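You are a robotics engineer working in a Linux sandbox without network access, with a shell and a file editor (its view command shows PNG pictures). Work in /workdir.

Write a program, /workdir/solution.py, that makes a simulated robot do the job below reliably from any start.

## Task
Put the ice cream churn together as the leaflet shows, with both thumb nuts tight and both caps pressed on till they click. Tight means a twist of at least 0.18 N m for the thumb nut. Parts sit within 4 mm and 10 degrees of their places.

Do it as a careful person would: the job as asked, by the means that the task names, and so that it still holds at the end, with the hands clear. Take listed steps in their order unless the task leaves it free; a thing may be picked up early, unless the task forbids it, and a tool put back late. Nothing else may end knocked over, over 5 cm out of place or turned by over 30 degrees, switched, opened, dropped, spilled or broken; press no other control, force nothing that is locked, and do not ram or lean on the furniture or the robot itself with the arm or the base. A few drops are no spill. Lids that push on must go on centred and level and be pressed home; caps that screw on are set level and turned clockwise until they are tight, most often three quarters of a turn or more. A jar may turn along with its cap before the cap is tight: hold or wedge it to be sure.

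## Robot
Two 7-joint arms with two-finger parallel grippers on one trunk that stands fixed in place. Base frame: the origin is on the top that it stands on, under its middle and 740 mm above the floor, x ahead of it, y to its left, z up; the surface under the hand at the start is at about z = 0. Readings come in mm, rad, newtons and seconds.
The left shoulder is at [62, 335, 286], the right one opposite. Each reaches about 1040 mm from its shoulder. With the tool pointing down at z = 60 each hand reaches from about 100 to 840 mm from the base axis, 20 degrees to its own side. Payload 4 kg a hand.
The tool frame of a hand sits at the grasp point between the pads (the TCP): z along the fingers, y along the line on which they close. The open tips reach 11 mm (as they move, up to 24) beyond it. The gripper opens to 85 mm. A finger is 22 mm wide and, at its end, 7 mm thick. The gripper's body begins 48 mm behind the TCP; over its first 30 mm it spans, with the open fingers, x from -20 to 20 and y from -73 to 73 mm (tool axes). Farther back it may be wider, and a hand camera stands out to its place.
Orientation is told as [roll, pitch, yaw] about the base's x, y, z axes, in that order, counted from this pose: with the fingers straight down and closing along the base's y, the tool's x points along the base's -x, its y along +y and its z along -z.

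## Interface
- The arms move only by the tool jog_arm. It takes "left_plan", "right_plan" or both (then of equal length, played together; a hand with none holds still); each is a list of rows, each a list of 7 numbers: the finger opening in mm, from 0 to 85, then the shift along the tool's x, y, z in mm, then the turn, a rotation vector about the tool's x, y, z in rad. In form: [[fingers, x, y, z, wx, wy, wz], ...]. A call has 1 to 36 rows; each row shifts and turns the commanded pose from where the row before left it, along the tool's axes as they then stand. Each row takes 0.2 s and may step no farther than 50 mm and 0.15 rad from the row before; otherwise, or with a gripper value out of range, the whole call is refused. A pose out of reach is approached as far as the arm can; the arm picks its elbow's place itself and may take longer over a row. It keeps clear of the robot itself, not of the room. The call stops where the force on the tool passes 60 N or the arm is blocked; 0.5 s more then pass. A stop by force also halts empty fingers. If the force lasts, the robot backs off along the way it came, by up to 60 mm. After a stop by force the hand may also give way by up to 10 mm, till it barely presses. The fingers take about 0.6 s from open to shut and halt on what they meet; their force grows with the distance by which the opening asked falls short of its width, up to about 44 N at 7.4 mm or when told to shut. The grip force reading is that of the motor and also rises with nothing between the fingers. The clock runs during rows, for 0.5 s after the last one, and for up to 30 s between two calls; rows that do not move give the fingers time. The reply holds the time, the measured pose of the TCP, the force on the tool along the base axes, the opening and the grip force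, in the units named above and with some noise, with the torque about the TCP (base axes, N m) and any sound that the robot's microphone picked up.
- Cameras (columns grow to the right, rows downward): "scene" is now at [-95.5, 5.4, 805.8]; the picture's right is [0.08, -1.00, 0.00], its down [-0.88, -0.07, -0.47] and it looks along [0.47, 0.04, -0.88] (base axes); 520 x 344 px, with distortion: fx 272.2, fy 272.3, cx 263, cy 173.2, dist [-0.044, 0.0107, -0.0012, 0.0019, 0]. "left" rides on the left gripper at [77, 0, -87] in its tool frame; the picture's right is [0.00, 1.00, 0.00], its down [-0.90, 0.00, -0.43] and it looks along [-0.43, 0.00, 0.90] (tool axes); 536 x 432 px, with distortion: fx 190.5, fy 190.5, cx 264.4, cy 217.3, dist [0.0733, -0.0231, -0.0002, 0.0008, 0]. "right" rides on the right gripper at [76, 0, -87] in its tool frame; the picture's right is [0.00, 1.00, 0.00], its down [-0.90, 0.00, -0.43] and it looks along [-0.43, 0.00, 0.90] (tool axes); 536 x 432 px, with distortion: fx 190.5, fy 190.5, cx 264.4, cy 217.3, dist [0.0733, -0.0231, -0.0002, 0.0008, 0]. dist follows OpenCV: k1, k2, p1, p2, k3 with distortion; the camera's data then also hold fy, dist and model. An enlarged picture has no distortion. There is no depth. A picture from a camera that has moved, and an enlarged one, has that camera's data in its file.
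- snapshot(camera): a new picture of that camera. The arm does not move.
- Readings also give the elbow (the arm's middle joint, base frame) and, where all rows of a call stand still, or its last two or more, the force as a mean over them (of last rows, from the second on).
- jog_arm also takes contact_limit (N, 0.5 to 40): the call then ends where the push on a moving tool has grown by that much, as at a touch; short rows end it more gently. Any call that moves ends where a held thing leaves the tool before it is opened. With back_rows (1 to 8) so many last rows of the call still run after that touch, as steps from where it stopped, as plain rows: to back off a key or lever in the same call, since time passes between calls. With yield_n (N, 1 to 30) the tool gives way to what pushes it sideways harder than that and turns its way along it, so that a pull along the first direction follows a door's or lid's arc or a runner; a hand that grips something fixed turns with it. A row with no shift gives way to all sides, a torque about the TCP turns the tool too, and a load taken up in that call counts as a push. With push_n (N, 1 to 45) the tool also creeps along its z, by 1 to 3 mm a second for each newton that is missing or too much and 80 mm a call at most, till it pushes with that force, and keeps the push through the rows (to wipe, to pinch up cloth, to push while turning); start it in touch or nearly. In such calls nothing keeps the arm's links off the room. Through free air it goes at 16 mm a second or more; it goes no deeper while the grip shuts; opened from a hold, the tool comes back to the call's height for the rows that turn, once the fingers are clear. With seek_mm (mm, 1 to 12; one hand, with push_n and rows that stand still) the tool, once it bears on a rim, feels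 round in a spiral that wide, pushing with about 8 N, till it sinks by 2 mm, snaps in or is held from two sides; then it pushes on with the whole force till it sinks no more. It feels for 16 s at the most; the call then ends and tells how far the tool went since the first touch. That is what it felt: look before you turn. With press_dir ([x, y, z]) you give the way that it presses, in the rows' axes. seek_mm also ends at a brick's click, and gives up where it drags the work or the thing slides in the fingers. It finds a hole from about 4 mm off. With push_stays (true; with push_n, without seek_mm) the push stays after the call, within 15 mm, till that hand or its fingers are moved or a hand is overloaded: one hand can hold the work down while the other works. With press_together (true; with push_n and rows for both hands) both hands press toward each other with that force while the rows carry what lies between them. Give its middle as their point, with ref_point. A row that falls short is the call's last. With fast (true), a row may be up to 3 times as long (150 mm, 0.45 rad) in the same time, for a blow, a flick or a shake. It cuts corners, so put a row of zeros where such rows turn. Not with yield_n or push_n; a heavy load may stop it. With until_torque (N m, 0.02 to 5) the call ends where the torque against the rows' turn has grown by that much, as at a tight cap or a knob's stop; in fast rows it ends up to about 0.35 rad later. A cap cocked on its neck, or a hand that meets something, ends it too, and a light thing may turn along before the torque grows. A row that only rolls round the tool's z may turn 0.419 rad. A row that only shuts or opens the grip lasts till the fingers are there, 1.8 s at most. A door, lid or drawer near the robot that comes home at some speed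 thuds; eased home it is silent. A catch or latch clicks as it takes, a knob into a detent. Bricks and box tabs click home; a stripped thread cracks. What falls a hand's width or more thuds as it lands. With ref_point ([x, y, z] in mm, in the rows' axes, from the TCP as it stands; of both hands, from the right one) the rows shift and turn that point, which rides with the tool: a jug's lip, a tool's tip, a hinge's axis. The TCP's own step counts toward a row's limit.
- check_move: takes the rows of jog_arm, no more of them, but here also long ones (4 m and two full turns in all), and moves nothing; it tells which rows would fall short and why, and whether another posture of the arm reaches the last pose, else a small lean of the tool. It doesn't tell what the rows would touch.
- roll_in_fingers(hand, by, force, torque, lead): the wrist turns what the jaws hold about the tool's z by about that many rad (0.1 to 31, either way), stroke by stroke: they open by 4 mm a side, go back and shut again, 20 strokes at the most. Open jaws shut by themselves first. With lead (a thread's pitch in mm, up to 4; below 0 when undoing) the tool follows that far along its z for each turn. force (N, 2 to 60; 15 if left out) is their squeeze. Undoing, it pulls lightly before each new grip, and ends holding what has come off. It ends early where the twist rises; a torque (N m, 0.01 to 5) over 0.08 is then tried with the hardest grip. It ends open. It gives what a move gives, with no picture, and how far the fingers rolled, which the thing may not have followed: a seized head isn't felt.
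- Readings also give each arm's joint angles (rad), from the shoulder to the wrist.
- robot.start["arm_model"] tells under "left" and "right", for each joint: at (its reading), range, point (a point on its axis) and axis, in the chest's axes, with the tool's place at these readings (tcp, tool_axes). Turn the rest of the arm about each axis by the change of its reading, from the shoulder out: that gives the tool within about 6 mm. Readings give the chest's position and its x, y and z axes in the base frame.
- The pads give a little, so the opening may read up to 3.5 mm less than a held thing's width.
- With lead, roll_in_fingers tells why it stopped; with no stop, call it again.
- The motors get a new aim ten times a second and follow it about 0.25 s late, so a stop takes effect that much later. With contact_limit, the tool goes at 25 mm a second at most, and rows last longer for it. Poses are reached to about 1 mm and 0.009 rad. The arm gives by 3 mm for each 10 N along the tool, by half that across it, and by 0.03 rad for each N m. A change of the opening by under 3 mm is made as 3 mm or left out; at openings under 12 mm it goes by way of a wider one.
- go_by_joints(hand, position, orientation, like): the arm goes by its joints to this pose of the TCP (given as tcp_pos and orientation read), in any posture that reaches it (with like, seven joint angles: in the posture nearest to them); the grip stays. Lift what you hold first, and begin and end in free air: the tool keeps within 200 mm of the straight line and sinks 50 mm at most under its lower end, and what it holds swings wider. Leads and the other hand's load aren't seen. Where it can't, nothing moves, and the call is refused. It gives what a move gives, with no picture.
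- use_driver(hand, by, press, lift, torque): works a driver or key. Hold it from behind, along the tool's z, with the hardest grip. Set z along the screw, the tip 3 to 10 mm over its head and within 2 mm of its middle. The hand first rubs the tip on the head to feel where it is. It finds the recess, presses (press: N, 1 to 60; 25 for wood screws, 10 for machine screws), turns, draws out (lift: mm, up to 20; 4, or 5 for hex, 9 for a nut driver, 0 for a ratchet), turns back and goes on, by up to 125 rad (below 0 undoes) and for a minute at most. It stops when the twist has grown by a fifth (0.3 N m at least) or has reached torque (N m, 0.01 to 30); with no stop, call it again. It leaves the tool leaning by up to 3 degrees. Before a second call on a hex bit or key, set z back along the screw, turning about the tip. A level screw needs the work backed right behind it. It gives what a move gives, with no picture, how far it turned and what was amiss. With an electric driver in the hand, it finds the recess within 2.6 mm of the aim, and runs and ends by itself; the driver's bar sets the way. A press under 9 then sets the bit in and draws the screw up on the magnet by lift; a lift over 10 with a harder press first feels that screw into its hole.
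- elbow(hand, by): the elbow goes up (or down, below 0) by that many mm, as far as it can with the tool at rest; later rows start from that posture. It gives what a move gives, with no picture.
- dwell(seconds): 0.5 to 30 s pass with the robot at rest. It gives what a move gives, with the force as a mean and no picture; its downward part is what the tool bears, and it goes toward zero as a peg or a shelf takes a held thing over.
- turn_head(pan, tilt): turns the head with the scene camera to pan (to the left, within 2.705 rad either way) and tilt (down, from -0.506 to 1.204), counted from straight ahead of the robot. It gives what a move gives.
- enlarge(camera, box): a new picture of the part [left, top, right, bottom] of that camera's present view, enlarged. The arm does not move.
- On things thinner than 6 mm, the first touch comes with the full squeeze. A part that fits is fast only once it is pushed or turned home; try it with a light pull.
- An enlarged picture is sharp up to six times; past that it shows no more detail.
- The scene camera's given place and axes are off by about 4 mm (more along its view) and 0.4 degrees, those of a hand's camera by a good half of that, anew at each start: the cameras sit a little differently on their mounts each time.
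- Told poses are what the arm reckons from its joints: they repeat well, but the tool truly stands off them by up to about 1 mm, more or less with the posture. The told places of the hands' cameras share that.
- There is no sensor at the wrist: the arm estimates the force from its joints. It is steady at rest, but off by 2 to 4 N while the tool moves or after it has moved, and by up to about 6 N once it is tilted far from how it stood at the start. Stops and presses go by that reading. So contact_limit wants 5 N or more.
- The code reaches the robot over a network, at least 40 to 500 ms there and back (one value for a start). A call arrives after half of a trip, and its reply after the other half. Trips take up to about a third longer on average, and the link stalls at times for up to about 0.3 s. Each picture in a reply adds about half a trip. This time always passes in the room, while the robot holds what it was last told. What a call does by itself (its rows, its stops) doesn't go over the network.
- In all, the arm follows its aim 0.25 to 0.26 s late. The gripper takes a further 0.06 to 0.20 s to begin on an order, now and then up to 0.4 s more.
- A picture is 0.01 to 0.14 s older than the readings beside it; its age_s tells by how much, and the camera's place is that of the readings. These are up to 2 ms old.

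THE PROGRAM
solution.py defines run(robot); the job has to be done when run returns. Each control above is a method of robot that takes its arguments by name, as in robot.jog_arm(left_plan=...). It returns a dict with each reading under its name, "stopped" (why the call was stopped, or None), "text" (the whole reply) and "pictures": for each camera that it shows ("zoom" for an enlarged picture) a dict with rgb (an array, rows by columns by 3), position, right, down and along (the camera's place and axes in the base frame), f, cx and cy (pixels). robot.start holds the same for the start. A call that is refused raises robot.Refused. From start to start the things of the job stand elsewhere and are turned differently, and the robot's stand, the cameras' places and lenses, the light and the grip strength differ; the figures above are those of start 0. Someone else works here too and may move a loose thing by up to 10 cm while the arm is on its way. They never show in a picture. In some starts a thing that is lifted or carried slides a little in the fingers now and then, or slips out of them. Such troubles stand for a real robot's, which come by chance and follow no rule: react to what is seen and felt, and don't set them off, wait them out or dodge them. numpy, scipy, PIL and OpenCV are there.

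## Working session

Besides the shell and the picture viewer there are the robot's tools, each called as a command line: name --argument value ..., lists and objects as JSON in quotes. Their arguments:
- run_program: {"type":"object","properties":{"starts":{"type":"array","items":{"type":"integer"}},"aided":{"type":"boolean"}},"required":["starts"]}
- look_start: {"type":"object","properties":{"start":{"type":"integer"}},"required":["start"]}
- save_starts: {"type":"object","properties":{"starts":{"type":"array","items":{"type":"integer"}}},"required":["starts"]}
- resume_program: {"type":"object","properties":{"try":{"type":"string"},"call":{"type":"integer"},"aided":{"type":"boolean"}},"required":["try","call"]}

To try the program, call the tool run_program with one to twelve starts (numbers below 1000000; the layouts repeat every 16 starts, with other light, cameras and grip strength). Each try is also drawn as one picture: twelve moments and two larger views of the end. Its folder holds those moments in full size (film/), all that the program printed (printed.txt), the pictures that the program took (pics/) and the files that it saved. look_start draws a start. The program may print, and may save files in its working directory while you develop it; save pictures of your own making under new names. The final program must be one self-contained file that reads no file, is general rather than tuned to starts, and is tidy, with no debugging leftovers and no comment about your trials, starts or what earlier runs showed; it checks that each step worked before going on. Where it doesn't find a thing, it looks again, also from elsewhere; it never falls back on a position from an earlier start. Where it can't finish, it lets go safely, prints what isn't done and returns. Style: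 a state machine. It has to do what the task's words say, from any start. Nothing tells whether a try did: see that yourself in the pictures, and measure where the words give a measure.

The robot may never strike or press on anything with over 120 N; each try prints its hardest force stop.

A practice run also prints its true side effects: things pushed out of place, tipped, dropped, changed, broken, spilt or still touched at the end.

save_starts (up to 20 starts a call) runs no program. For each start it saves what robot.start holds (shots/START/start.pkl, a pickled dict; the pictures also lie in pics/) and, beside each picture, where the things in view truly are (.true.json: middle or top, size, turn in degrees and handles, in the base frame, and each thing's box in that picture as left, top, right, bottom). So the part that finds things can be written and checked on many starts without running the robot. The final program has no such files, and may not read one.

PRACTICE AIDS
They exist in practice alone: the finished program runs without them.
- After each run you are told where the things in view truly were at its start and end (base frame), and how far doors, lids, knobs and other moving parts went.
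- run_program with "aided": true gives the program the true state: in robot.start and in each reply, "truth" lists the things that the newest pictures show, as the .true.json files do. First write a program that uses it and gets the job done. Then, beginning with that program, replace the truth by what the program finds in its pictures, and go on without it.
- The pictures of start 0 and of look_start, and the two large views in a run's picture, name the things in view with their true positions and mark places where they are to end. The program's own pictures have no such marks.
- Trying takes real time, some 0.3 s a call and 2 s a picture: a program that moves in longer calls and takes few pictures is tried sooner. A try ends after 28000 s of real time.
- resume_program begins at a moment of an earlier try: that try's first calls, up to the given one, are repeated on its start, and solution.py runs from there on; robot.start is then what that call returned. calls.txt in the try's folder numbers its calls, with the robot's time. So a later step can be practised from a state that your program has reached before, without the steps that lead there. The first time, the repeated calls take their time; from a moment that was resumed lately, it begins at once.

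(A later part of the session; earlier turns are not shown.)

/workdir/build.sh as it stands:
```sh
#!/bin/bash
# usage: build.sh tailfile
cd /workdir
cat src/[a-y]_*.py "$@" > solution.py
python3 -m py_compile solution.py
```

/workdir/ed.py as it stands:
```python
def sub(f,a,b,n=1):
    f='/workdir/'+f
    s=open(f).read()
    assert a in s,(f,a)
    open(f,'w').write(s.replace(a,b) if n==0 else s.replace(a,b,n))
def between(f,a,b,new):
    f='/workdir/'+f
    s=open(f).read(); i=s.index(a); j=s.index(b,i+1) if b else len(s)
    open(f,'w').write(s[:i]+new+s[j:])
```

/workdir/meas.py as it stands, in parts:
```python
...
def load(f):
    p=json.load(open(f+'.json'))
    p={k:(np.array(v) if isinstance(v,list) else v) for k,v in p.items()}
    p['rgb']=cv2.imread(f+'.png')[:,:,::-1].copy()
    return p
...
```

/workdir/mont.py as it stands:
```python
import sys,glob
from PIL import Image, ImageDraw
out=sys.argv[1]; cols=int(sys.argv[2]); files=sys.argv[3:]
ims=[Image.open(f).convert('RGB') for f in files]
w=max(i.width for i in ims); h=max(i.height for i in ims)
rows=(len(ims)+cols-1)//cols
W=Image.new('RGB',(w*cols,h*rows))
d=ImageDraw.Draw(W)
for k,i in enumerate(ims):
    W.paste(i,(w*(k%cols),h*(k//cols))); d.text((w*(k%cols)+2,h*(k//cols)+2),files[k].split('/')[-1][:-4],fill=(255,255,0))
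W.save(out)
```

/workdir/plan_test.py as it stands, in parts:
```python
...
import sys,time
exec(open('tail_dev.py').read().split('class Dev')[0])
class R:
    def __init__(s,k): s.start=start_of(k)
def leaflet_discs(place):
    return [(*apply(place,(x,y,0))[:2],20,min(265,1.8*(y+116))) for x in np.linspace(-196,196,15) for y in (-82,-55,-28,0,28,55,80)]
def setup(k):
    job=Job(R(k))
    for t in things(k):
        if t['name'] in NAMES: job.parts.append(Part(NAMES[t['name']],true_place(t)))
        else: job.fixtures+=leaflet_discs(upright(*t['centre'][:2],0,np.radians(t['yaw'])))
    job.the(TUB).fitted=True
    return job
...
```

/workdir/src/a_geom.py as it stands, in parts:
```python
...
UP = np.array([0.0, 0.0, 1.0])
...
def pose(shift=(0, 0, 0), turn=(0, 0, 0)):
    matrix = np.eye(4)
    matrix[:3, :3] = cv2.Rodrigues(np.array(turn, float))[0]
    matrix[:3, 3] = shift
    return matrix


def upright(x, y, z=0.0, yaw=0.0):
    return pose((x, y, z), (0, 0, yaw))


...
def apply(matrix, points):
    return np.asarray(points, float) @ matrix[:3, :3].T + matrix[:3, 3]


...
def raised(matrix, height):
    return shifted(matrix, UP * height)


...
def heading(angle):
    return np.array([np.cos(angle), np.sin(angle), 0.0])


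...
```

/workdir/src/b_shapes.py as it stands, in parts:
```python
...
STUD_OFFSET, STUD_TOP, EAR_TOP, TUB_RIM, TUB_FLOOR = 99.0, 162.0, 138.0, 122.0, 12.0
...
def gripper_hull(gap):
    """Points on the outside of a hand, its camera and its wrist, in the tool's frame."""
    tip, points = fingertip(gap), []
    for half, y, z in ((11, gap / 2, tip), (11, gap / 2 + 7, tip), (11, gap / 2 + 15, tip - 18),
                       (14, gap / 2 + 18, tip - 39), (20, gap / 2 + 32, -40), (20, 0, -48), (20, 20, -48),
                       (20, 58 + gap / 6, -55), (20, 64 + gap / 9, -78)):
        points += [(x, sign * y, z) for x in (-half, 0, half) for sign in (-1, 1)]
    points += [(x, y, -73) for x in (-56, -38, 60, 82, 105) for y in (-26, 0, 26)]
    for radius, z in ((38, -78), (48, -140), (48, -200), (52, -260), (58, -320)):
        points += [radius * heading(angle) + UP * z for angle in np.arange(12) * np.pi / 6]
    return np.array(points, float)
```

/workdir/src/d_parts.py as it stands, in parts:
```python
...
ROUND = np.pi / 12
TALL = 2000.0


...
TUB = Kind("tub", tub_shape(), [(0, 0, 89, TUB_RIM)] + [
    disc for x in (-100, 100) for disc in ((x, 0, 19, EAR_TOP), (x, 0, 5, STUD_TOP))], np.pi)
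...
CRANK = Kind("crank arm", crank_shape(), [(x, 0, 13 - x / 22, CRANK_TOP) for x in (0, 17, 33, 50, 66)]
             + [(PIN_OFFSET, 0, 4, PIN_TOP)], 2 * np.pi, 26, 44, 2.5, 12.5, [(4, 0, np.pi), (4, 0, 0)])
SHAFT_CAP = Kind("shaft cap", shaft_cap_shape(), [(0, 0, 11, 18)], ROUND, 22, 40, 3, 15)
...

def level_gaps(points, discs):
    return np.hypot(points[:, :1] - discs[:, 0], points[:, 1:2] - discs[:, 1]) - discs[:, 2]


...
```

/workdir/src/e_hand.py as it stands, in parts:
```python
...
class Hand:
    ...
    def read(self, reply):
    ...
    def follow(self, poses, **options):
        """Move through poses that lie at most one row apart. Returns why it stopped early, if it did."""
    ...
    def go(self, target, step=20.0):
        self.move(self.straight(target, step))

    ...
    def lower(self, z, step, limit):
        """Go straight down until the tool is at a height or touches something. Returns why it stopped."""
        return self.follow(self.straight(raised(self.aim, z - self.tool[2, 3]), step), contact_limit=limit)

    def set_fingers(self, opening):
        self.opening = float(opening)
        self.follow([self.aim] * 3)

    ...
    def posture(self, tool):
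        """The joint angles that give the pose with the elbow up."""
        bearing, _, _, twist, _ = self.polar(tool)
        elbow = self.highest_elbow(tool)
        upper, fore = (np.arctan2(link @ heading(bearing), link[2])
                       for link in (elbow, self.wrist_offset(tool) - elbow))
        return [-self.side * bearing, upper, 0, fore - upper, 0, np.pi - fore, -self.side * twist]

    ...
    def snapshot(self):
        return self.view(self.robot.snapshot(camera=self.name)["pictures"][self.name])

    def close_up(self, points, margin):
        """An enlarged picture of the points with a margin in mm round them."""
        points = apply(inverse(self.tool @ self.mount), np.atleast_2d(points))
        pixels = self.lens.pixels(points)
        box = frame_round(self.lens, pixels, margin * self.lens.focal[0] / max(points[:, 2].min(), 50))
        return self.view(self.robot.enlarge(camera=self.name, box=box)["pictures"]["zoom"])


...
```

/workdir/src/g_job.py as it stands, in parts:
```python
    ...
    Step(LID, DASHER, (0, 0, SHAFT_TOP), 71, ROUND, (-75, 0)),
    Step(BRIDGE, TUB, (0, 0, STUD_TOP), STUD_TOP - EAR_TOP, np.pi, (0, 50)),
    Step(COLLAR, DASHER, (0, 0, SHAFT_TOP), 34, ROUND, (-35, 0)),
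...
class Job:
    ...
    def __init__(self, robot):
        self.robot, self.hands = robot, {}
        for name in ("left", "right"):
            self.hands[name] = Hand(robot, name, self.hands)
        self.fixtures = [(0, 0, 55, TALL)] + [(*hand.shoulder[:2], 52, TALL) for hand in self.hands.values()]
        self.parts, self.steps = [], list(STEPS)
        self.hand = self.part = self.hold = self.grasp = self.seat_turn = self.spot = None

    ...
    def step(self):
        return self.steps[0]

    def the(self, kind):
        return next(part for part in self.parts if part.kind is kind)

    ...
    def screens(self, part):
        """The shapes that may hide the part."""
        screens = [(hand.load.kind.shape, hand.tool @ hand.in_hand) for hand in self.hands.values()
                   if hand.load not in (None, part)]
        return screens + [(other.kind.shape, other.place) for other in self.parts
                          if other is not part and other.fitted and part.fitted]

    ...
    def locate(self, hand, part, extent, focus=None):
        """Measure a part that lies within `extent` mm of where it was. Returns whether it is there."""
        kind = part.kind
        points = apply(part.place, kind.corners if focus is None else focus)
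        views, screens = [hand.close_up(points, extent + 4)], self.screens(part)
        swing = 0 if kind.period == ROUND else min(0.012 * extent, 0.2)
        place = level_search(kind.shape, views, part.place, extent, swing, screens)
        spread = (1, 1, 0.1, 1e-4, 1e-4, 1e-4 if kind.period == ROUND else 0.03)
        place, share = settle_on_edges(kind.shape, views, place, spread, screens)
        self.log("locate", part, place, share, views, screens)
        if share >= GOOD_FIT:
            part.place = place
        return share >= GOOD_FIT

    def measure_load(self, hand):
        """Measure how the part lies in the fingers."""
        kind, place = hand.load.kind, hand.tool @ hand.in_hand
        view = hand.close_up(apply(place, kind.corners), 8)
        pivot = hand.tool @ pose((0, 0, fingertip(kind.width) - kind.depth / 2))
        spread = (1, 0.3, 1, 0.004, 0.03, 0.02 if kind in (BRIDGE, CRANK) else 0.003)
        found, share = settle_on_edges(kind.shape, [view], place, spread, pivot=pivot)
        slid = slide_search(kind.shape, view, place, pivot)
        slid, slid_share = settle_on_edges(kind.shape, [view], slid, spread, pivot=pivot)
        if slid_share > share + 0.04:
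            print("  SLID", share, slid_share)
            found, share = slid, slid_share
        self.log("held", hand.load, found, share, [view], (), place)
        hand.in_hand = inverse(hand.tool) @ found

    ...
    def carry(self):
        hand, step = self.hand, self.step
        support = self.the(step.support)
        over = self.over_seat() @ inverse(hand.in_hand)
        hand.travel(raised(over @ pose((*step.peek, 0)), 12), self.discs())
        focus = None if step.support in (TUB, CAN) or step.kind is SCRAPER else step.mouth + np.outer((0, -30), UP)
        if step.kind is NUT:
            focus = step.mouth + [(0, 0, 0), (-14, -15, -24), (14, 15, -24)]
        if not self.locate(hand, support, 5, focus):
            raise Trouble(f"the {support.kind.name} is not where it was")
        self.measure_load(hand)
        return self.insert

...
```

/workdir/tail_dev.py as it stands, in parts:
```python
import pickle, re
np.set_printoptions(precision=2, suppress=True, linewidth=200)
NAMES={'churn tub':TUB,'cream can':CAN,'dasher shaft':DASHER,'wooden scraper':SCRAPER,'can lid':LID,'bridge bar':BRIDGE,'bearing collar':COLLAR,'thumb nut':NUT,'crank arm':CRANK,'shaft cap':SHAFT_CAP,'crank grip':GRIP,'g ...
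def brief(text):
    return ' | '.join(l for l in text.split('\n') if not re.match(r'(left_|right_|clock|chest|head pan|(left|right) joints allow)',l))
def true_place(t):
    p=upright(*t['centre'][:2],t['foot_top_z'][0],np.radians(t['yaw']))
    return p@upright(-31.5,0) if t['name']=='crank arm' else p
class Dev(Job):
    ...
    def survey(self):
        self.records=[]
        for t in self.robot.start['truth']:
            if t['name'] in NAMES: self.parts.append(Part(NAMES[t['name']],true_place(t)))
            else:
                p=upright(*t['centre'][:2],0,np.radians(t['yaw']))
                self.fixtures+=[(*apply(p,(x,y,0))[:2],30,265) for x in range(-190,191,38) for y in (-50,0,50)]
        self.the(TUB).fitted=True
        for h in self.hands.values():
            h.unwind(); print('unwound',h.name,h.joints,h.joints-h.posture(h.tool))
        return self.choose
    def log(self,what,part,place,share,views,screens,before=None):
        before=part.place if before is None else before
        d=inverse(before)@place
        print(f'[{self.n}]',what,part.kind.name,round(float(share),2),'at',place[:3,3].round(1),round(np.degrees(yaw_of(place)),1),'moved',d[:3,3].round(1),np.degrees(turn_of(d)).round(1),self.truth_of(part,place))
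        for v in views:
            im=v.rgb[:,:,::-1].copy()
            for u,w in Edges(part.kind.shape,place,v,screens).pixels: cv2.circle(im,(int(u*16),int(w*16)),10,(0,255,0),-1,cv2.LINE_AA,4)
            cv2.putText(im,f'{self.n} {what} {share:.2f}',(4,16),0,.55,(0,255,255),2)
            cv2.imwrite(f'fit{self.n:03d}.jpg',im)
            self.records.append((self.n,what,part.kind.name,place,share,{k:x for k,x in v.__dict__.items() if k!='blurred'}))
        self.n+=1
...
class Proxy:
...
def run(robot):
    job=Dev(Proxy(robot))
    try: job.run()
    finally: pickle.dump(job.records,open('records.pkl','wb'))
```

run_program --starts '[0]' --aided true

```text
start 0: the program ran to its end; ended at 42 s after 14 calls; force stops 0; side effects: none; picture: runs/021_start0/film.png
truly, at the start (base frame, mm): churn tub middle [414.0, 6.0, 81.0], turned 114.0 degrees; cream can middle [286.0, -184.0, 53.0], turned -147.0 degrees; dasher shaft middle [81.0, -152.0, 83.0], turned 45.0 degrees; can lid middle [192.0, 115.0, 13.0], turned 179.0 degrees; wooden scraper middle [198.0, -269.0, 51.0], turned 45.0 degrees; wooden scraper middle [156.0, -226.0, 51.0], turned 45.0 degrees; bridge bar middle [400.0, 272.0, 5.0], turned 43.0 degrees; bearing collar middle [672.0, 369.0, 4.0], turned 103.0 degrees; crank arm middle [570.0, 159.0, 37.0], turned 3.0 degrees; crank grip middle [535.0, 365.0, 25.0], turned -71.0 degrees; thumb nut middle [462.0, 181.0, 8.0], turned 91.0 degrees; thumb nut middle [533.0, 291.0, 8.0], turned 151.0 degrees; shaft cap middle [617.0, 82.0, 9.0], turned -31.0 degrees; grip cap middle [688.0, 149.0, 8.0], turned -170.0 degrees; leaflet middle [353.0, 497.0, 133.0], turned 42.0 degrees
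truly, at the end (base frame, mm): churn tub middle [414.0, 6.0, 81.0], turned 114.0 degrees; cream can middle [286.0, -184.0, 53.0], turned -147.0 degrees; dasher shaft middle [81.0, -152.0, 83.0], turned 45.0 degrees; can lid middle [192.0, 115.0, 13.0], turned 179.0 degrees; wooden scraper middle [198.0, -269.0, 51.0], turned 45.0 degrees; wooden scraper middle [156.0, -226.0, 51.0], turned 45.0 degrees; bridge bar middle [400.0, 272.0, 5.0], turned 43.0 degrees; bearing collar middle [672.0, 369.0, 4.0], turned 103.0 degrees; crank arm middle [570.0, 159.0, 37.0], turned 3.0 degrees; crank grip middle [535.0, 365.0, 25.0], turned -71.0 degrees; thumb nut middle [462.0, 181.0, 8.0], turned 91.0 degrees; thumb nut middle [533.0, 291.0, 8.0], turned 151.0 degrees; shaft cap middle [617.0, 82.0, 9.0], turned -31.0 degrees; grip cap middle [688.0, 149.0, 8.0], turned -170.0 degrees; leaflet middle [353.0, 497.0, 133.0], turned 42.0 degrees
```

```bash
cd /workdir && d=runs/021_start0; python3 mont.py m.png 2 $d/side.jpg $d/front.jpg $d/mast*.jpg
```

```text
(no output)
```

View /workdir/m.png

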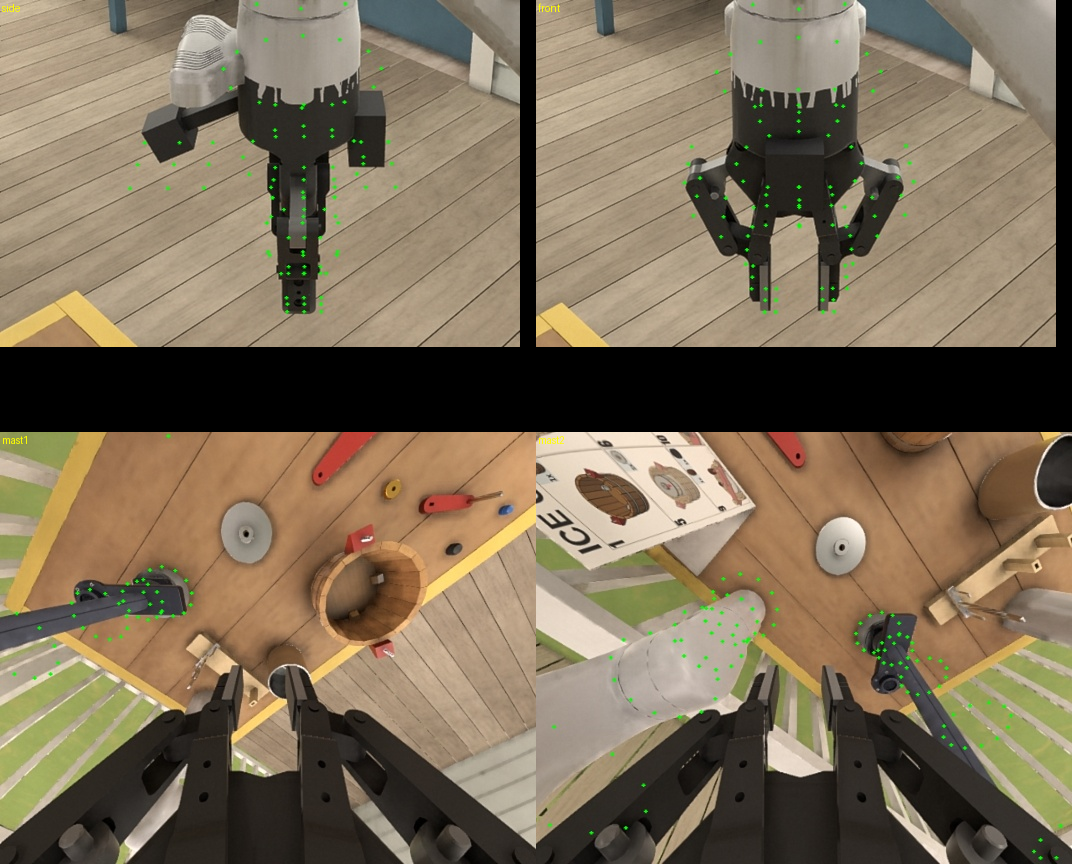

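```bash
cd /workdir && cat > e1.py <<'E'
from ed import *
between('src/b_shapes.py','    for half, y, z in ((11, gap / 2, tip)','    return np.array(points, float)','''    for half, y, z in ((11, gap / 2, tip), (11, gap / 2 + 7, tip), (8, gap / 2 + 15, tip - 7),
                       (14, gap / 2 + 23, tip - 39), (15, gap / 2 + 34, -40), (20, 0, -48), (20, 20, -48),
                       (15, 58 + gap / 6, -57), (15, 63 + gap / 9, -76)):
        points += [(x, sign * y, z) for x in (-half, 0, half) for sign in (-1, 1)]
    for x, half, z in ((-54, 17, -81), (-35, 17, -81), (62, 13, -91), (85, 13, -81), (98, 13, -102),
                       (80, 45, -122), (80, 45, -165)):
        points += [(x, y, z) for y in (-half, 0, half)]
    for radius, z in ((36, -85), (42, -140), (46, -200), (48, -260), (52, -320)):
        points += [radius * heading(angle) + UP * z for angle in np.arange(12) * np.pi / 6]
''')
between('src/d_parts.py','def level_gaps',None,'''def near(discs, points, within):
    """Those discs that may lie within so many mm of the points."""
    low, high = points[:, :2].min(0), points[:, :2].max(0)
    return discs[np.linalg.norm(discs[:, :2] - np.clip(discs[:, :2], low, high), axis=1) < discs[:, 2] + within]


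def level_gaps(points, discs):
    return np.hypot(points[:, :1] - discs[:, 0], points[:, 1:2] - discs[:, 1]) - discs[:, 2]


def clearance(points, discs):
    """How far the points stay beside or above the discs, up to 60 mm."""
    discs = near(discs, points, 60)
    return np.maximum(level_gaps(points, discs), points[:, 2:] - discs[:, 3]).min(initial=60)


def headroom(points, discs, beside):
    """How far the points stay above the table and above those discs that they come near."""
    discs = near(discs, points, beside)
    close = level_gaps(points, discs) < np.where(discs[:, 3] < TALL, beside, 0)
    return (points[:, 2] - np.where(close, discs[:, 3], 0.0).max(1, initial=0)).min()


def leaflet_discs(place):
    """Discs that cover the leaflet's stand, which rises from its front edge at -y."""
    return [(*apply(place, (x, y, 0))[:2], 8.5, min(LEAFLET_TOP, 1.8 * (y + 104)))
            for x in np.linspace(-204, 204, 35) for y in np.linspace(-90, 90, 16)]


''')
sub('src/d_parts.py','TALL = 2000.0\n','TALL, LEAFLET_TOP = 2000.0, 265.0\n')
sub('src/d_parts.py','[(4, 0, np.pi), (4, 0, 0)])','\n             [(x, 0, facing) for x in (4, 19, 34) for facing in (0, np.pi)])')
sub('src/g_job.py','[(0, 0, 55, TALL)] + [(*hand.shoulder[:2], 52, TALL)','[(0, 0, 57, 110), (-10, 0, 38, TALL)] + [(*hand.shoulder[:2], 49, TALL)')
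sub('src/g_job.py','if slid_share > share + 0.04:','if slid_share > 1.25 * share:')
sub('src/g_job.py','''        views, screens = [hand.close_up(points, extent + 4)], self.screens(part)
''','''        views, screens = [hand.close_up(points, extent + 4)], self.screens(part)
        if kind is TUB and focus is None:
            views = [hand.close_up(apply(part.place, [(x, 0, EAR_TOP), (x, 0, STUD_TOP)]), 20 + extent)
                     for x in (STUD_OFFSET, -STUD_OFFSET)]
''')
sub('src/g_job.py','np.pi, (0, 50)),','np.pi, (-30, 85, -70)),')
sub('src/g_job.py','pose((*step.peek, 0))','pose((*step.peek, 0)[:3])')
between('tail_dev.py','                p=upright(*t','        self.the(TUB)',"                self.fixtures+=leaflet_discs(upright(*t['centre'][:2],0,np.radians(t['yaw'])))\n")
sub('tail_dev.py',"; print('unwound',h.name,h.joints,h.joints-h.posture(h.tool))",'')
sub('tail_dev.py','''    finally: pickle''','''    except Trouble as e: print('TROUBLE',e)
    finally: pickle''')
sub('tail_dev.py',"            cv2.imwrite(f'fit{self.n:03d}.jpg',im)","            cv2.imwrite(f'fit{self.n:03d}'+'b'*views.index(v)+'.jpg',im)")
between('plan_test.py','def leaflet_discs','def setup','')
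# keep the tool's reply short: dev prints go to a file
sub('tail_dev.py','import pickle, re\n','''import pickle, re, builtins
LOG=open('log.txt','w')
def print(*a):
    builtins.print(*a,file=LOG,flush=True)
    if str(a[0]).startswith(('TROUBLE','DONE','Not')): builtins.print(*a)
''')
sub('plan_test.py',".split('class Dev')[0])",".split('class Dev')[0].replace('def print','def print_'))")
E
python3 e1.py && ./build.sh tail_dev.py && python3 plan_test.py
```

```text
0 []
1 []
2 []
3 ['bridge(l:f)(r:f)', 'grip cap(l:p0.2f)(r:p0.2f)']
4 ['crank arm(l:p0.2f)(r:p0.2f)']
5 ['bridge(l:p0.6f)(r:p0.2f)']
6 ['bridge(l:p-0.2f)(r:f)', 'collar(l:p0.4f)(r:p0.2f)', 'thumb nut(l:p0.0)(r:p0.4f)', 'thumb nut(l:p0.4f)(r:p0.4f)', 'grip cap(l:p0.2f)(r:p0.4f)']
7 ['crank arm(l:p0.2f)(r:f)']
8 ['scraper(l:p-0.2f)(r:p0.0)', 'bridge(l:p0.4f)(r:p0.2f)', 'shaft cap(l:f)(r:p0.2f)', 'grip cap(l:p0.6f)(r:p0.2f)']
9 []
10 ['scraper(l:p-0.2f)(r:p-0.6f)']
11 ['shaft cap(l:p0.2f)(r:f)']
12 []
13 []
14 []
15 []
```

run_program --starts '[0,2,9,14]' --aided true

```text
start 0: the program ran to its end; ended at 855 s after 272 calls; force stops 0; side effects: ic crank is still touched; picture: runs/022_start0/film.png
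truly, at the start (base frame, mm): churn tub middle [414.0, 6.0, 81.0], turned 114.0 degrees; cream can middle [286.0, -184.0, 53.0], turned -147.0 degrees; dasher shaft middle [81.0, -152.0, 83.0], turned 45.0 degrees; can lid middle [192.0, 115.0, 13.0], turned 179.0 degrees; wooden scraper middle [198.0, -269.0, 51.0], turned 45.0 degrees; wooden scraper middle [156.0, -226.0, 51.0], turned 45.0 degrees; bridge bar middle [400.0, 272.0, 5.0], turned 43.0 degrees; bearing collar middle [672.0, 369.0, 4.0], turned 103.0 degrees; crank arm middle [570.0, 159.0, 37.0], turned 3.0 degrees; crank grip middle [535.0, 365.0, 25.0], turned -71.0 degrees; thumb nut middle [462.0, 181.0, 8.0], turned 91.0 degrees; thumb nut middle [533.0, 291.0, 8.0], turned 151.0 degrees; shaft cap middle [617.0, 82.0, 9.0], turned -31.0 degrees; grip cap middle [688.0, 149.0, 8.0], turned -170.0 degrees; leaflet middle [353.0, 497.0, 133.0], turned 42.0 degrees
truly, at the end (base frame, mm): churn tub middle [414.0, 6.0, 81.0], turned 115.0 degrees; cream can middle [414.0, 7.0, 65.0], turned -93.0 degrees; dasher shaft middle [414.0, 7.0, 99.0], turned 115.0 degrees; can lid middle [414.0, 8.0, 124.0], turned 145.0 degrees; bridge bar middle [413.0, 6.0, 143.0], turned -65.0 degrees; bearing collar middle [414.0, 7.0, 152.0], turned 55.0 degrees; crank arm middle [390.0, -37.0, 239.0], turned -65.0 degrees; crank grip middle [535.0, 365.0, 25.0], turned -71.0 degrees; thumb nut middle [455.0, -84.0, 156.0], turned 63.0 degrees; thumb nut middle [372.0, 96.0, 156.0], turned 140.0 degrees; shaft cap middle [617.0, 82.0, 9.0], turned -31.0 degrees; grip cap middle [688.0, 149.0, 8.0], turned -170.0 degrees
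TROUBLE the dasher is not where it was

start 2: the program ran to its end; ended at 1157 s after 356 calls; force stops 0; side effects: none; picture: runs/022_start2/film.png
truly, at the start (base frame, mm): churn tub middle [392.0, 27.0, 81.0], turned -28.0 degrees; cream can middle [167.0, -58.0, 53.0], turned -154.0 degrees; dasher shaft middle [81.0, -152.0, 83.0], turned 45.0 degrees; can lid middle [301.0, -188.0, 13.0], turned 51.0 degrees; wooden scraper middle [198.0, -269.0, 51.0], turned 45.0 degrees; wooden scraper middle [156.0, -226.0, 51.0], turned 45.0 degrees; bridge bar middle [547.0, 292.0, 5.0], turned -127.0 degrees; bearing collar middle [586.0, 106.0, 4.0], turned 124.0 degrees; crank arm middle [648.0, 156.0, 37.0], turned -180.0 degrees; crank grip middle [627.0, 263.0, 25.0], turned 62.0 degrees; thumb nut middle [728.0, 180.0, 8.0], turned 141.0 degrees; thumb nut middle [301.0, 195.0, 8.0], turned -47.0 degrees; shaft cap middle [769.0, 368.0, 9.0], turned 165.0 degrees; grip cap middle [775.0, 240.0, 8.0], turned 106.0 degrees; leaflet middle [368.0, 471.0, 133.0], turned 39.0 degrees
truly, at the end (base frame, mm): churn tub middle [393.0, 27.0, 81.0], turned -28.0 degrees; cream can middle [394.0, 27.0, 65.0], turned -74.0 degrees; can lid middle [394.0, 27.0, 124.0], turned 77.0 degrees; bridge bar middle [393.0, 26.0, 143.0], turned 152.0 degrees; bearing collar middle [393.0, 27.0, 152.0], turned 34.0 degrees; crank arm middle [363.0, 41.0, 192.0], turned 156.0 degrees; crank grip middle [331.0, 55.0, 194.0], turned 37.0 degrees; thumb nut middle [305.0, 73.0, 156.0], turned 85.0 degrees; thumb nut middle [480.0, -19.0, 156.0], turned -97.0 degrees; shaft cap middle [392.0, 27.0, 181.0], turned 125.0 degrees; grip cap middle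 [330.0, 56.0, 228.0], turned 81.0 degrees; leaflet middle [368.0, 471.0, 133.0], turned 39.0 degrees

start 9: the program ran to its end; ended at 886 s after 271 calls; force stops 0; side effects: ic crank is still touched; picture: runs/022_start9/film.png
truly, at the start (base frame, mm): churn tub middle [446.0, 58.0, 81.0], turned -42.0 degrees; cream can middle [226.0, -7.0, 53.0], turned 173.0 degrees; dasher shaft middle [117.0, -117.0, 83.0], turned 45.0 degrees; can lid middle [369.0, -164.0, 13.0], turned -67.0 degrees; wooden scraper middle [233.0, -233.0, 51.0], turned 45.0 degrees; wooden scraper middle [191.0, -191.0, 51.0], turned 45.0 degrees; bridge bar middle [652.0, 358.0, 5.0], turned -105.0 degrees; bearing collar middle [629.0, 57.0, 4.0], turned 74.0 degrees; crank arm middle [602.0, 143.0, 37.0], turned -27.0 degrees; crank grip middle [509.0, 263.0, 25.0], turned -31.0 degrees; thumb nut middle [249.0, 178.0, 8.0], turned 7.0 degrees; thumb nut middle [725.0, 184.0, 8.0], turned 97.0 degrees; shaft cap middle [474.0, 309.0, 9.0], turned -134.0 degrees; grip cap middle [670.0, 84.0, 8.0], turned 26.0 degrees; leaflet middle [340.0, 488.0, 133.0], turned 40.0 degrees
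truly, at the end (base frame, mm): churn tub middle [446.0, 58.0, 81.0], turned -42.0 degrees; cream can middle [445.0, 58.0, 65.0], turned -148.0 degrees; dasher shaft middle [445.0, 58.0, 99.0], turned 141.0 degrees; can lid middle [445.0, 58.0, 124.0], turned -52.0 degrees; bridge bar middle [446.0, 57.0, 143.0], turned 138.0 degrees; bearing collar middle [444.0, 58.0, 152.0], turned -9.0 degrees; crank arm middle [444.0, 7.0, 239.0], turned -39.0 degrees; crank grip middle [509.0, 263.0, 25.0], turned -31.0 degrees; thumb nut middle [372.0, 124.0, 156.0], turned -3.0 degrees; thumb nut middle [520.0, -8.0, 156.0], turned 53.0 degrees; shaft cap middle [474.0, 309.0, 9.0], turned -134.0 degrees; grip cap middle [670.0, 84.0, 8.0], turned 26.0 degrees
TROUBLE the dasher is not where it was

start 14: the program ran to its end; ended at 947 s after 284 calls; force stops 0; side effects: ic crank is still touched; picture: runs/022_start14/film.png
truly, at the start (base frame, mm): churn tub middle [392.0, 53.0, 81.0], turned 53.0 degrees; cream can middle [142.0, 63.0, 53.0], turned -68.0 degrees; dasher shaft middle [81.0, -152.0, 83.0], turned 45.0 degrees; can lid middle [247.0, -80.0, 13.0], turned -39.0 degrees; wooden scraper middle [198.0, -269.0, 51.0], turned 45.0 degrees; wooden scraper middle [156.0, -226.0, 51.0], turned 45.0 degrees; bridge bar middle [369.0, 256.0, 5.0], turned 51.0 degrees; bearing collar middle [518.0, 146.0, 4.0], turned -30.0 degrees; crank arm middle [450.0, -110.0, 37.0], turned 12.0 degrees; crank grip middle [597.0, 443.0, 25.0], turned -33.0 degrees; thumb nut middle [518.0, -43.0, 8.0], turned -20.0 degrees; thumb nut middle [583.0, 129.0, 8.0], turned 111.0 degrees; shaft cap middle [747.0, 230.0, 9.0], turned -81.0 degrees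; grip cap middle [481.0, 199.0, 8.0], turned -41.0 degrees; leaflet middle [369.0, 497.0, 133.0], turned 44.0 degrees
truly, at the end (base frame, mm): churn tub middle [392.0, 53.0, 81.0], turned 52.0 degrees; cream can middle [392.0, 52.0, 65.0], turned -82.0 degrees; dasher shaft middle [392.0, 52.0, 99.0], turned 53.0 degrees; can lid middle [393.0, 52.0, 124.0], turned 23.0 degrees; bridge bar middle [392.0, 54.0, 143.0], turned -128.0 degrees; bearing collar middle [393.0, 52.0, 152.0], turned -128.0 degrees; crank arm middle [342.0, 52.0, 239.0], turned -127.0 degrees; crank grip middle [597.0, 443.0, 25.0], turned -33.0 degrees; thumb nut middle [331.0, -25.0, 156.0], turned -7.0 degrees; thumb nut middle [452.0, 132.0, 156.0], turned 82.0 degrees; shaft cap middle [747.0, 230.0, 9.0], turned -81.0 degrees; grip cap middle [481.0, 199.0, 8.0], turned -41.0 degrees
TROUBLE the dasher is not where it was
```

```bash
cd /workdir; sed -n '/locate collar/,$p' runs/022_start2/log.txt | cut -c1-330; echo; tail -8 runs/022_start0/log.txt | cut -c1-250; grep -c SLID runs/022*/log.txt
```

```text
[30] locate collar 0.92 at [586.1 105.5   0. ] 124.0 moved [-0.5  0.2  0. ] [-0.  0. -0.] | true-mine [-0.1  0.5 -0. ] yaw 124.0 tilt 0 z [0.0, 8.0]
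gap 25.5 force [-1.2  0.7  3.2] tool [ 0.33 -0.07  0.72]
[31] held collar 0.68 at [586.1 105.7  -0.2] 49.0 moved [ 0.2  0.1 -0.2] [ 0.  -0.2 -0. ] | true-mine [-0.1  0.3  0.2] yaw 125.0 tilt 0 z [0.0, 8.0]
[32] locate dasher 0.71 at [392.8  27.5  16.7] -28.3 moved [-0.  -0.2  0. ] [-0.  -0.  -0.2] | true-mine [ 0.2 -0.5 -0.7] yaw 152.0 tilt 0 z [16.0, 183.0]
[33] held collar 0.68 at [367.5  51.4 202.5] -42.7 moved [ 0.  0. -0.] [-0.  -0.1  0. ] | true-mine [-0.5 -0.4  0.5] yaw 33.0 tilt 1 z [203.0, 211.0]
[34] held collar 0.68 at [392.9  27.8 190.1] -43.2 moved [-0. -0. -0.] [-0. -0.  0.] | true-mine [ 0.1 -0.8 -0.1] yaw 32.0 tilt 0 z [190.0, 198.0]
  down stopped in row 24 off seat [ 0.3  0.2 -1. ] z 147.8 force [ 0.7 -0.3  1.1]
    now collar [392.84  27.54 147.78] | true-mine [ 0.2 -0.5  0.2] yaw 32.0 tilt 0 z [148.0, 156.0] call 193
    now collar [392.84  27.54 147.78] | true-mine [ 0.2 -0.5  0.2] yaw 32.0 tilt 0 z [148.0, 156.0] call 196
   posture right [ 0.35  0.57 -0.82  1.32  0.41  1.43  1.87] [-0.47  0.11 -0.82  0.    0.41  0.06 -0.33]
calibrated right [-0.69  0.16  0.    0.25 -1.62 -6.03  0.    0.    0.  ] [-0.77  0.22  0.   -0.5  -1.36 -6.08  0.    0.    0.  ] 0.8045625
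[35] locate thumb nut 0.81 at [300.8 194.8  -0. ] -47.0 moved [ 0.  -0.3 -0. ] [0. 0. 0.] | true-mine [0.2 0.2 0. ] yaw -47.0 tilt 0 z [0.0, 16.0]
gap 25.5 force [-0.1 -1.   0.3] tool [0.33 0.12 0.34]
[36] held thumb nut 0.72 at [300.7 194.8   0.3] 73.0 moved [0.  0.  0.4] [-0.  -0.1 -0. ] | true-mine [ 0.3  0.2 -0.3] yaw -47.0 tilt 0 z [0.0, 16.0]
[37] locate tub 0.89 at [391.9  26.9   0.1] -27.3 moved [-0.4 -0.3  0. ] [-0. -0.  0.] | true-mine [ 0.1  0.1 -0.1] yaw -28.0 tilt 0 z [0.0, 162.0]
[38] held thumb nut 0.72 at [449.7 -37.5 182.5] 32.8 moved [ 0. -0. -0.] [-0.  -0.1 -0. ] | true-mine [ 0.3 -0.5 -0.5] yaw -87.0 tilt 0 z [182.0, 198.0]
[39] held thumb nut 0.73 at [479.8 -18.4 170.4] 32.8 moved [ 0. -0.  0.] [ 0.  -0.2 -0. ] | true-mine [ 0.2 -0.5 -0.4] yaw -87.0 tilt 0 z [170.0, 186.0]
  down stopped in row 12 off seat [0. 0. 6.] z 154.1 force [ 0.7 -0.2  0.4]
  roll fingers rolled: 15.882 | strokes: 6 off seat [ 0.6 -0.8  3.9]
    now thumb nut [480.5  -19.34 151.96] | true-mine [-0.6  0.4 -1. ] yaw 82.0 tilt 0 z [151.0, 167.0] call 229
  roll fingers rolled: 15.708 | strokes: 6 off seat [ 0.9 -0.7  1.5]
    now thumb nut [480.8  -19.22 149.56] | true-mine [-0.8  0.3 -0.6] yaw -98.0 tilt 0 z [149.0, 165.0] call 231
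  roll fingers rolled: 7.103 | strokes: 5 | stopped: the twist at the wrist rose to the torque asked for off seat [ 0.2 -0.1  0.9]
    now thumb nut [480.06 -18.62 148.97] | true-mine [ 0.  -0.4 -1. ] yaw -97.0 tilt 0 z [148.0, 164.0] call 233
    now thumb nut [479.9  -18.55 148.06] | true-mine [ 0.1 -0.5 -0.1] yaw -97.0 tilt 0 z [148.0, 164.0] call 234
    now thumb nut [479.9  -18.55 148.06] | true-mine [ 0.1 -0.5 -0.1] yaw -97.0 tilt 0 z [148.0, 164.0] call 237
[40] locate thumb nut 0.76 at [728.  180.2   0. ] 141.0 moved [ 0.1 -0.1  0. ] [-0.  0. -0.] | true-mine [-0.  -0.2 -0. ] yaw 141.0 tilt 0 z [0.0, 16.0]
gap 25.5 force [1.2 0.3 0.2] tool [ 0.26  0.34 -0.38]
[41] held thumb nut 0.45 at [728.  180.6   0.6] 21.0 moved [0.2 0.5 0.6] [-0.  -0.1 -0. ] | true-mine [-0.   0.4 -0.6] yaw 141.0 tilt 0 z [0.0, 16.0]
[42] locate tub 0.92 at [392.7  26.9   0.1] -27.8 moved [0.7 0.3 0. ] [-0.   0.  -0.4] | true-mine [ 0.3  0.1 -0.1] yaw -28.0 tilt 0 z [0.0, 162.0]
[43] held thumb nut 0.66 at [272.3  89.3 182.4] -27.3 moved [-0.   0.2 -0. ] [-0.  0. -0.] | true-mine [-0.3 -0.3 -0.4] yaw 93.0 tilt 0 z [182.0, 198.0]
[44] held thumb nut 0.63 at [304.8  73.3 170.1] -27.9 moved [-0.1  0.  -0.1] [0.  0.1 0. ] | true-mine [-0.8 -0.3 -0.1] yaw 92.0 tilt 0 z [170.0, 186.0]
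  down stopped in row 10 off seat [ 0.2 -0.   6.4] z 154.5 force [-0.3 -0.3  1.2]
  roll fingers rolled: 16.93 | strokes: 6 off seat [0.  0.5 4.2]
    now thumb nut [305.14  73.48 152.31] | true-mine [-0.  -0.5 -1.3] yaw -156.0 tilt 0 z [151.0, 167.0] call 259
  roll fingers rolled: 15.708 | strokes: 6 off seat [-0.   0.1  2.1]
    now thumb nut [305.06  73.12 150.21] | true-mine [ 0.1 -0.1 -1.2] yaw 24.0 tilt 0 z [149.0, 165.0] call 261
  roll fingers rolled: 9.425 | strokes: 6 off seat [ 0.1 -0.8  2.5]
    now thumb nut [305.16  72.24 150.61] | true-mine [-0.   0.8 -2.6] yaw 85.0 tilt 0 z [148.0, 164.0] call 263
    now thumb nut [305.09  72.99 148.07] | true-mine [-0.1  0.  -0.1] yaw 85.0 tilt 0 z [148.0, 164.0] call 264
    now thumb nut [305.09  72.99 148.07] | true-mine [-0.1  0.  -0.1] yaw 85.0 tilt 0 z [148.0, 164.0] call 267
[45] locate crank arm 0.89 at [680. 157.   0.] -179.6 moved [-0.5 -1.   0. ] [0.  0.  0.4] | true-mine [-0.5 -0.8 -0. ] yaw -180.0 tilt 0 z [0.0, 74.0]
gap 24.1 force [ 0.2 -0.4  1.2] tool [ 0.35 -0.57  0.62]
[46] held crank arm 0.89 at [679.8 156.7   0.2] -179.9 moved [0.1 0.3 0.2] [-0.   0.4 -0.2] | true-mine [-0.1 -0.6  0. ] yaw -180.0 tilt 0 z [0.0, 74.0]
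[47] locate dasher 0.82 at [392.6  27.5  16.7] -28.2 moved [-0.2 -0.2  0. ] [-0.  -0.   0.1] | true-mine [ 0.4  0.5 -0.7] yaw 152.0 tilt 0 z [16.0, 183.0]
[48] held crank arm 0.84 at [373.3  -7.3 202.9] 151.5 moved [ 0.3  0.  -0.5] [ 0.  -0.2 -0.1] | true-mine [ 0.4 -0.6  0. ] yaw 152.0 tilt 0 z [203.0, 278.0]
[49] held crank arm 0.83 at [392.2  27.5 190.4] 151.6 moved [ 0.1  0.  -0.3] [ 0.  -0.2 -0. ] | true-mine [ 0.4 -0.4  0.5] yaw 152.0 tilt 0 z [191.0, 266.0]
  down stopped in row 21 off seat [-0.6  0.2 -1.7] z 155.1 force [ 0.3 -0.5  2.4]
    now crank arm [392.61  27.46 155.06] | true-mine [-0.9 -0.4  0.9] yaw 152.0 tilt 1 z [154.0, 231.0] call 285
    now crank arm [392.61  27.46 155.06] | true-mine [-0.9 -0.4  0.9] yaw 152.0 tilt 2 z [154.0, 231.0] call 288
[50] locate shaft cap 0.69 at [768.9 367.9  -0. ] 165.0 moved [ 0.   0.1 -0. ] [-0. -0.  0.] | true-mine [0.1 0.1 0. ] yaw 165.0 tilt 0 z [0.0, 18.0]
gap 21.8 force [-0.4 -0.8  1.9] tool [-0.54  0.03 -0.51]
[51] held shaft cap 0.47 at [768.  368.2  -0.7] 0.0 moved [-0.9  0.4 -0.7] [-0.  -0.6  0. ] | true-mine [ 1.1 -0.2  0.7] yaw 165.0 tilt 0 z [0.0, 18.0]
[52] locate dasher 0.8 at [392.5  27.2  16.7] -28.7 moved [ 0.  -0.3  0. ] [ 0.  -0.  -0.5] | true-mine [ 0.5 -0.2 -0.7] yaw 152.0 tilt 0 z [16.0, 183.0]
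[53] held shaft cap 0.54 at [365.7  53.5 202.6] -43.3 moved [-0.4  0.  -0.4] [ 0.   0.4 -0. ] | true-mine [ 0.3 -0.5  1.4] yaw 122.0 tilt 1 z [204.0, 222.0]
[54] held shaft cap 0.51 at [392.5  27.2 190.8] -43.7 moved [-0.1  0.  -0.1] [ 0. -0.  0.] | true-mine [ 0.4 -1.3  1.2] yaw 121.0 tilt 0 z [192.0, 210.0]
  down stopped in row 14 off seat [ 0.2 -0.2 -1.5] z 171.3 force [-0.4 -0.6  0.7]
    * 307 heard: snap
  push heard: snap off seat [ 1.9 -1.7 -5.5] force [-3.   3.9 28.8]
    now shaft cap [392.52  27.21 167.25] | true-mine [ 1.5 -2.2  3.8] yaw 123.0 tilt 1 z [171.0, 190.0] call 308
    now shaft cap [392.52  27.21 167.25] | true-mine [-0.5 -0.2  4.8] yaw 123.0 tilt 0 z [171.0, 190.0] call 311
[55] locate crank grip 0.77 at [627.  263.7   0. ] 62.0 moved [0.6 0.4 0. ] [-0. -0. -0.] | true-mine [ 0.  -0.7 -0. ] yaw 62.0 tilt 0 z [0.0, 50.0]
gap 27.5 force [ 0.2 -0.1  2.3] tool [ 0.04 -0.05  0.77]
[56] held crank grip 0.88 at [627.5 264.    0.3] -13.0 moved [0.4 0.4 0.3] [-0.1 -0.5  0. ] | true-mine [-0.3 -0.1 -0.3] yaw 62.0 tilt 0 z [0.0, 50.0]
[57] locate crank arm 0.75 at [392.5  26.7 155. ] 153.2 moved [-0.3  0.7 -0. ] [-0.   0.   1.5] | true-mine [-1.4  0.1 -0. ] yaw 153.0 tilt 2 z [154.0, 231.0]
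[58] held crank grip 0.88 at [308.8  83.4 250.2] -43.1 moved [0.1 0.  0.1] [-0.  0.  0.] | true-mine [ 0.  -0.4 -0.2] yaw 32.0 tilt 1 z [249.0, 300.0]
[59] held crank grip 0.85 at [333.4  56.4 236.9] -41.7 moved [-0.1 -0.   0. ] [-0.   0.1  0. ] | true-mine [-0.3 -0.4  0.1] yaw 33.0 tilt 0 z [237.0, 287.0]
  down None off seat [-1.   0.3 -6.6] z 163.4 force [-3.3  0.7 10.8]
    now crank grip [333.61  56.39 163.43] | true-mine [-2.6  0.6  3.6] yaw 35.0 tilt 4 z [166.0, 218.0] call 329
    now crank grip [333.61  56.39 163.43] | true-mine [-1.6  0.6  5.6] yaw 35.0 tilt 2 z [168.0, 219.0] call 332
[60] locate grip cap 0.82 at [775.5 240.4  -0. ] 106.0 moved [ 0.2 -0.6 -0. ] [ 0. -0.  0.] | true-mine [-0.5 -0.4  0. ] yaw 106.0 tilt 0 z [0.0, 16.0]
gap 15.6 force [-2.3 -0.4  0.5] tool [0.12 0.5  0.25]
[61] held grip cap 0.29 at [775.3 240.9  -0.1] -14.0 moved [-0.3  0.5 -0.1] [-0. -0.  0.] | true-mine [-0.3  0.1  0.1] yaw 107.0 tilt 0 z [0.0, 16.0]
[62] locate crank arm 0.84 at [390.   27.5 155. ] 152.7 moved [ 2.7  0.4 -0. ] [ 0.   0.  -0.5] | true-mine [ 1.  0. -0.] yaw 153.0 tilt 2 z [153.0, 231.0]
[63] held grip cap 0.61 at [306.9  82.9 248.1] -41.9 moved [-1.   0.4 -1. ] [-0.   0.3 -0. ] | true-mine [ 0.1 -0.9  0.9] yaw 79.0 tilt 0 z [249.0, 265.0]
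[64] held grip cap 0.62 at [331.   58.2 236.9] -41.9 moved [-0.2  0.  -0.3] [ 0.  -0.3  0. ] | true-mine [ 0.  -1.3  1.1] yaw 79.0 tilt 0 z [238.0, 254.0]
  down stopped in row 13 off seat [-0.3 -0.1 -1. ] z 219.0 force [-0.1 -0.5  1.8]
  push  off seat [ -2.6  -0.2 -10.5] force [-9.8  5.3 30. ]
    now grip cap [331.33  57.77 209.52] | true-mine [-4.3  0.2  6.5] yaw 81.0 tilt 6 z [215.0, 233.0] call 351
    now grip cap [331.33  57.77 209.52] | true-mine [-1.3 -1.8 10.5] yaw 81.0 tilt 2 z [220.0, 237.0] call 354

    now thumb nut [454.95 -84.2  148.34] | true-mine [ 0.1  0.2 -0.3] yaw 63.0 tilt 0 z [148.0, 164.0] call 256
    now thumb nut [454.95 -83.99 147.85] | true-mine [ 0.1 -0.   0.1] yaw 63.0 tilt 0 z [148.0, 164.0] call 257
    now thumb nut [454.95 -83.99 147.85] | true-mine [ 0.1 -0.   0.1] yaw 63.0 tilt 0 z [148.0, 164.0] call 260
[45] locate crank arm 0.95 at [538.8 157.5  -0. ] 2.7 moved [ 0.2  0.1 -0. ] [-0.   0.  -0.3] | true-mine [-0.2  0.   0. ] yaw 3.0 tilt 0 z [0.0, 74.0]
gap 23.5 force [-0.6 -1.8  0.2] tool [-0.22 -0.57  0.13]
[46] held crank arm 0.85 at [538.9 157.2   0.1] 2.7 moved [ 0.1 -0.2  0.1] [-0.1 -0.   0.1] | true-mine [-0.3  0.2 -0.1] yaw 3.0 tilt 0 z [0.0, 74.0]
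[47] locate dasher 0.0 at [408.4   1.   15.7] -69.9 moved [ 2.8 -7.7 -0. ] [-0.   0.  -4.8] | true-mine [5.6 6.  0.3] yaw 115.0 tilt 0 z [16.0, 183.0]
TROUBLE the dasher is not where it was
runs/022_start0/log.txt:0
runs/022_start14/log.txt:2
runs/022_start2/log.txt:0
runs/022_start9/log.txt:0
```

```bash
cd /workdir && sed -n '345,356p' runs/022_start2/calls.txt; python3 - <<'E'
import pickle
st=pickle.load(open('/workdir/shots/2/start.pkl','rb'))
dev=open('/workdir/tail_dev.py').read().split('def run(robot)')[0]
open('/workdir/tail_x.py','w').write(dev+f"\nARM={st['arm_model']!r}\n"+'''
def run(robot):
    P=Proxy(robot); P.start=dict(robot.start,arm_model=ARM)
    P.start['pictures']={n:robot.snapshot(camera=n)['pictures'][n] for n in ('left','right')}
    job=Dev(P)
    h=min(job.hands.values(),key=lambda h:h.tool[2,3])
    def tr():
        P.snapshot(camera=h.name)
        return [(t['name'],t['centre'],t['tilt']) for t in P.truth if t['name'] in ('grip cap','crank arm','churn tub','dasher shaft')]
    builtins.print(h.name,h.tool[:3,3],tr())
    h.set_fingers(0)
    t=h.tool.copy(); t[:3,3]=(331,56,237+24.3+8)
    h.go(t)
    builtins.print(h.lower(240,2,6),h.tool[:3,3],h.gap)
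    for f in (10,15,20,25,30,35,40,45):
        h.follow([h.aim]*10,push_n=f,push_stays=True)
        builtins.print(f,brief(h.told),h.tool[:3,3],h.force,tr()); h.aim=h.tool.copy()
        if 'snap' in h.told or 'click' in h.told: break
    h.go(raised(h.aim,50)); builtins.print(tr())
''')
E
./build.sh tail_x.py
```

```text
345 1131.5 s jog_arm
346 1133.5 s jog_arm
347 1133.9 s enlarge
348 1137.7 s jog_arm
349 1139.2 s jog_arm
350 1142.4 s jog_arm
351 1142.8 s snapshot
352 1146.0 s jog_arm
353 1148.5 s jog_arm
354 1148.8 s snapshot
355 1154.9 s jog_arm
356 1156.6 s jog_arm
```

resume_program --try "022_start2" --call 354 --aided true

```text
start 2: the program ran to its end; ended at 1170 s after 14 calls; force stops 0; side effects: none; picture: runs/023_start2/film.png
truly, at the start (base frame, mm): churn tub middle [392.0, 27.0, 81.0], turned -28.0 degrees; cream can middle [167.0, -58.0, 53.0], turned -154.0 degrees; dasher shaft middle [81.0, -152.0, 83.0], turned 45.0 degrees; can lid middle [301.0, -188.0, 13.0], turned 51.0 degrees; wooden scraper middle [198.0, -269.0, 51.0], turned 45.0 degrees; wooden scraper middle [156.0, -226.0, 51.0], turned 45.0 degrees; bridge bar middle [547.0, 292.0, 5.0], turned -127.0 degrees; bearing collar middle [586.0, 106.0, 4.0], turned 124.0 degrees; crank arm middle [648.0, 156.0, 37.0], turned -180.0 degrees; crank grip middle [627.0, 263.0, 25.0], turned 62.0 degrees; thumb nut middle [728.0, 180.0, 8.0], turned 141.0 degrees; thumb nut middle [301.0, 195.0, 8.0], turned -47.0 degrees; shaft cap middle [769.0, 368.0, 9.0], turned 165.0 degrees; grip cap middle [775.0, 240.0, 8.0], turned 106.0 degrees; leaflet middle [368.0, 471.0, 133.0], turned 39.0 degrees
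truly, at the end (base frame, mm): churn tub middle [393.0, 27.0, 81.0], turned -28.0 degrees; cream can middle [394.0, 27.0, 65.0], turned -75.0 degrees; can lid middle [394.0, 27.0, 124.0], turned 77.0 degrees; bridge bar middle [393.0, 26.0, 143.0], turned 152.0 degrees; bearing collar middle [393.0, 27.0, 152.0], turned 34.0 degrees; crank arm middle [362.0, 41.0, 192.0], turned 156.0 degrees; crank grip middle [331.0, 54.0, 194.0], turned 36.0 degrees; thumb nut middle [305.0, 73.0, 156.0], turned 86.0 degrees; thumb nut middle [480.0, -19.0, 156.0], turned -97.0 degrees; shaft cap middle [392.0, 27.0, 181.0], turned 126.0 degrees; grip cap middle [329.0, 55.0, 227.0], turned 81.0 degrees
left [331.7  56.6 276.5] [('churn tub', [393.0, 27.0, 81.0], 0), ('dasher shaft', [393.0, 27.0, 99.0], 1), ('crank arm', [363.0, 41.0, 192.0], 2), ('grip cap', [330.0, 56.0, 228.0], 2)]
stopped in row 9 (left hand): the force on the tool changed by as much as was asked; the commanded pose now lies on the row's line, as far along as the tool got [330.7  55.7 259.4] 0.0
10  [330.4  55.3 257.6] [-3.1  1.3 10.4] [('churn tub', [393.0, 27.0, 81.0], 0), ('dasher shaft', [393.0, 27.0, 99.0], 1), ('crank arm', [362.0, 41.0, 191.0], 4), ('grip cap', [328.0, 56.0, 226.0], 2)]
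15  [330.1  55.2 256.4] [-4.3  1.  14.8] [('churn tub', [393.0, 27.0, 81.0], 0), ('dasher shaft', [393.0, 27.0, 99.0], 1), ('crank arm', [361.0, 41.0, 191.0], 5), ('grip cap', [328.0, 56.0, 225.0], 4)]
20 heard: snap [329.6  55.7 255.5] [-6.8  2.5 19.7] [('churn tub', [393.0, 27.0, 81.0], 0), ('dasher shaft', [393.0, 27.0, 99.0], 1), ('crank arm', [361.0, 41.0, 191.0], 5), ('grip cap', [328.0, 56.0, 224.0], 1)]
[('churn tub', [393.0, 27.0, 81.0], 0), ('dasher shaft', [393.0, 27.0, 99.0], 1), ('crank arm', [362.0, 41.0, 192.0], 2), ('grip cap', [329.0, 55.0, 227.0], 2)]
```

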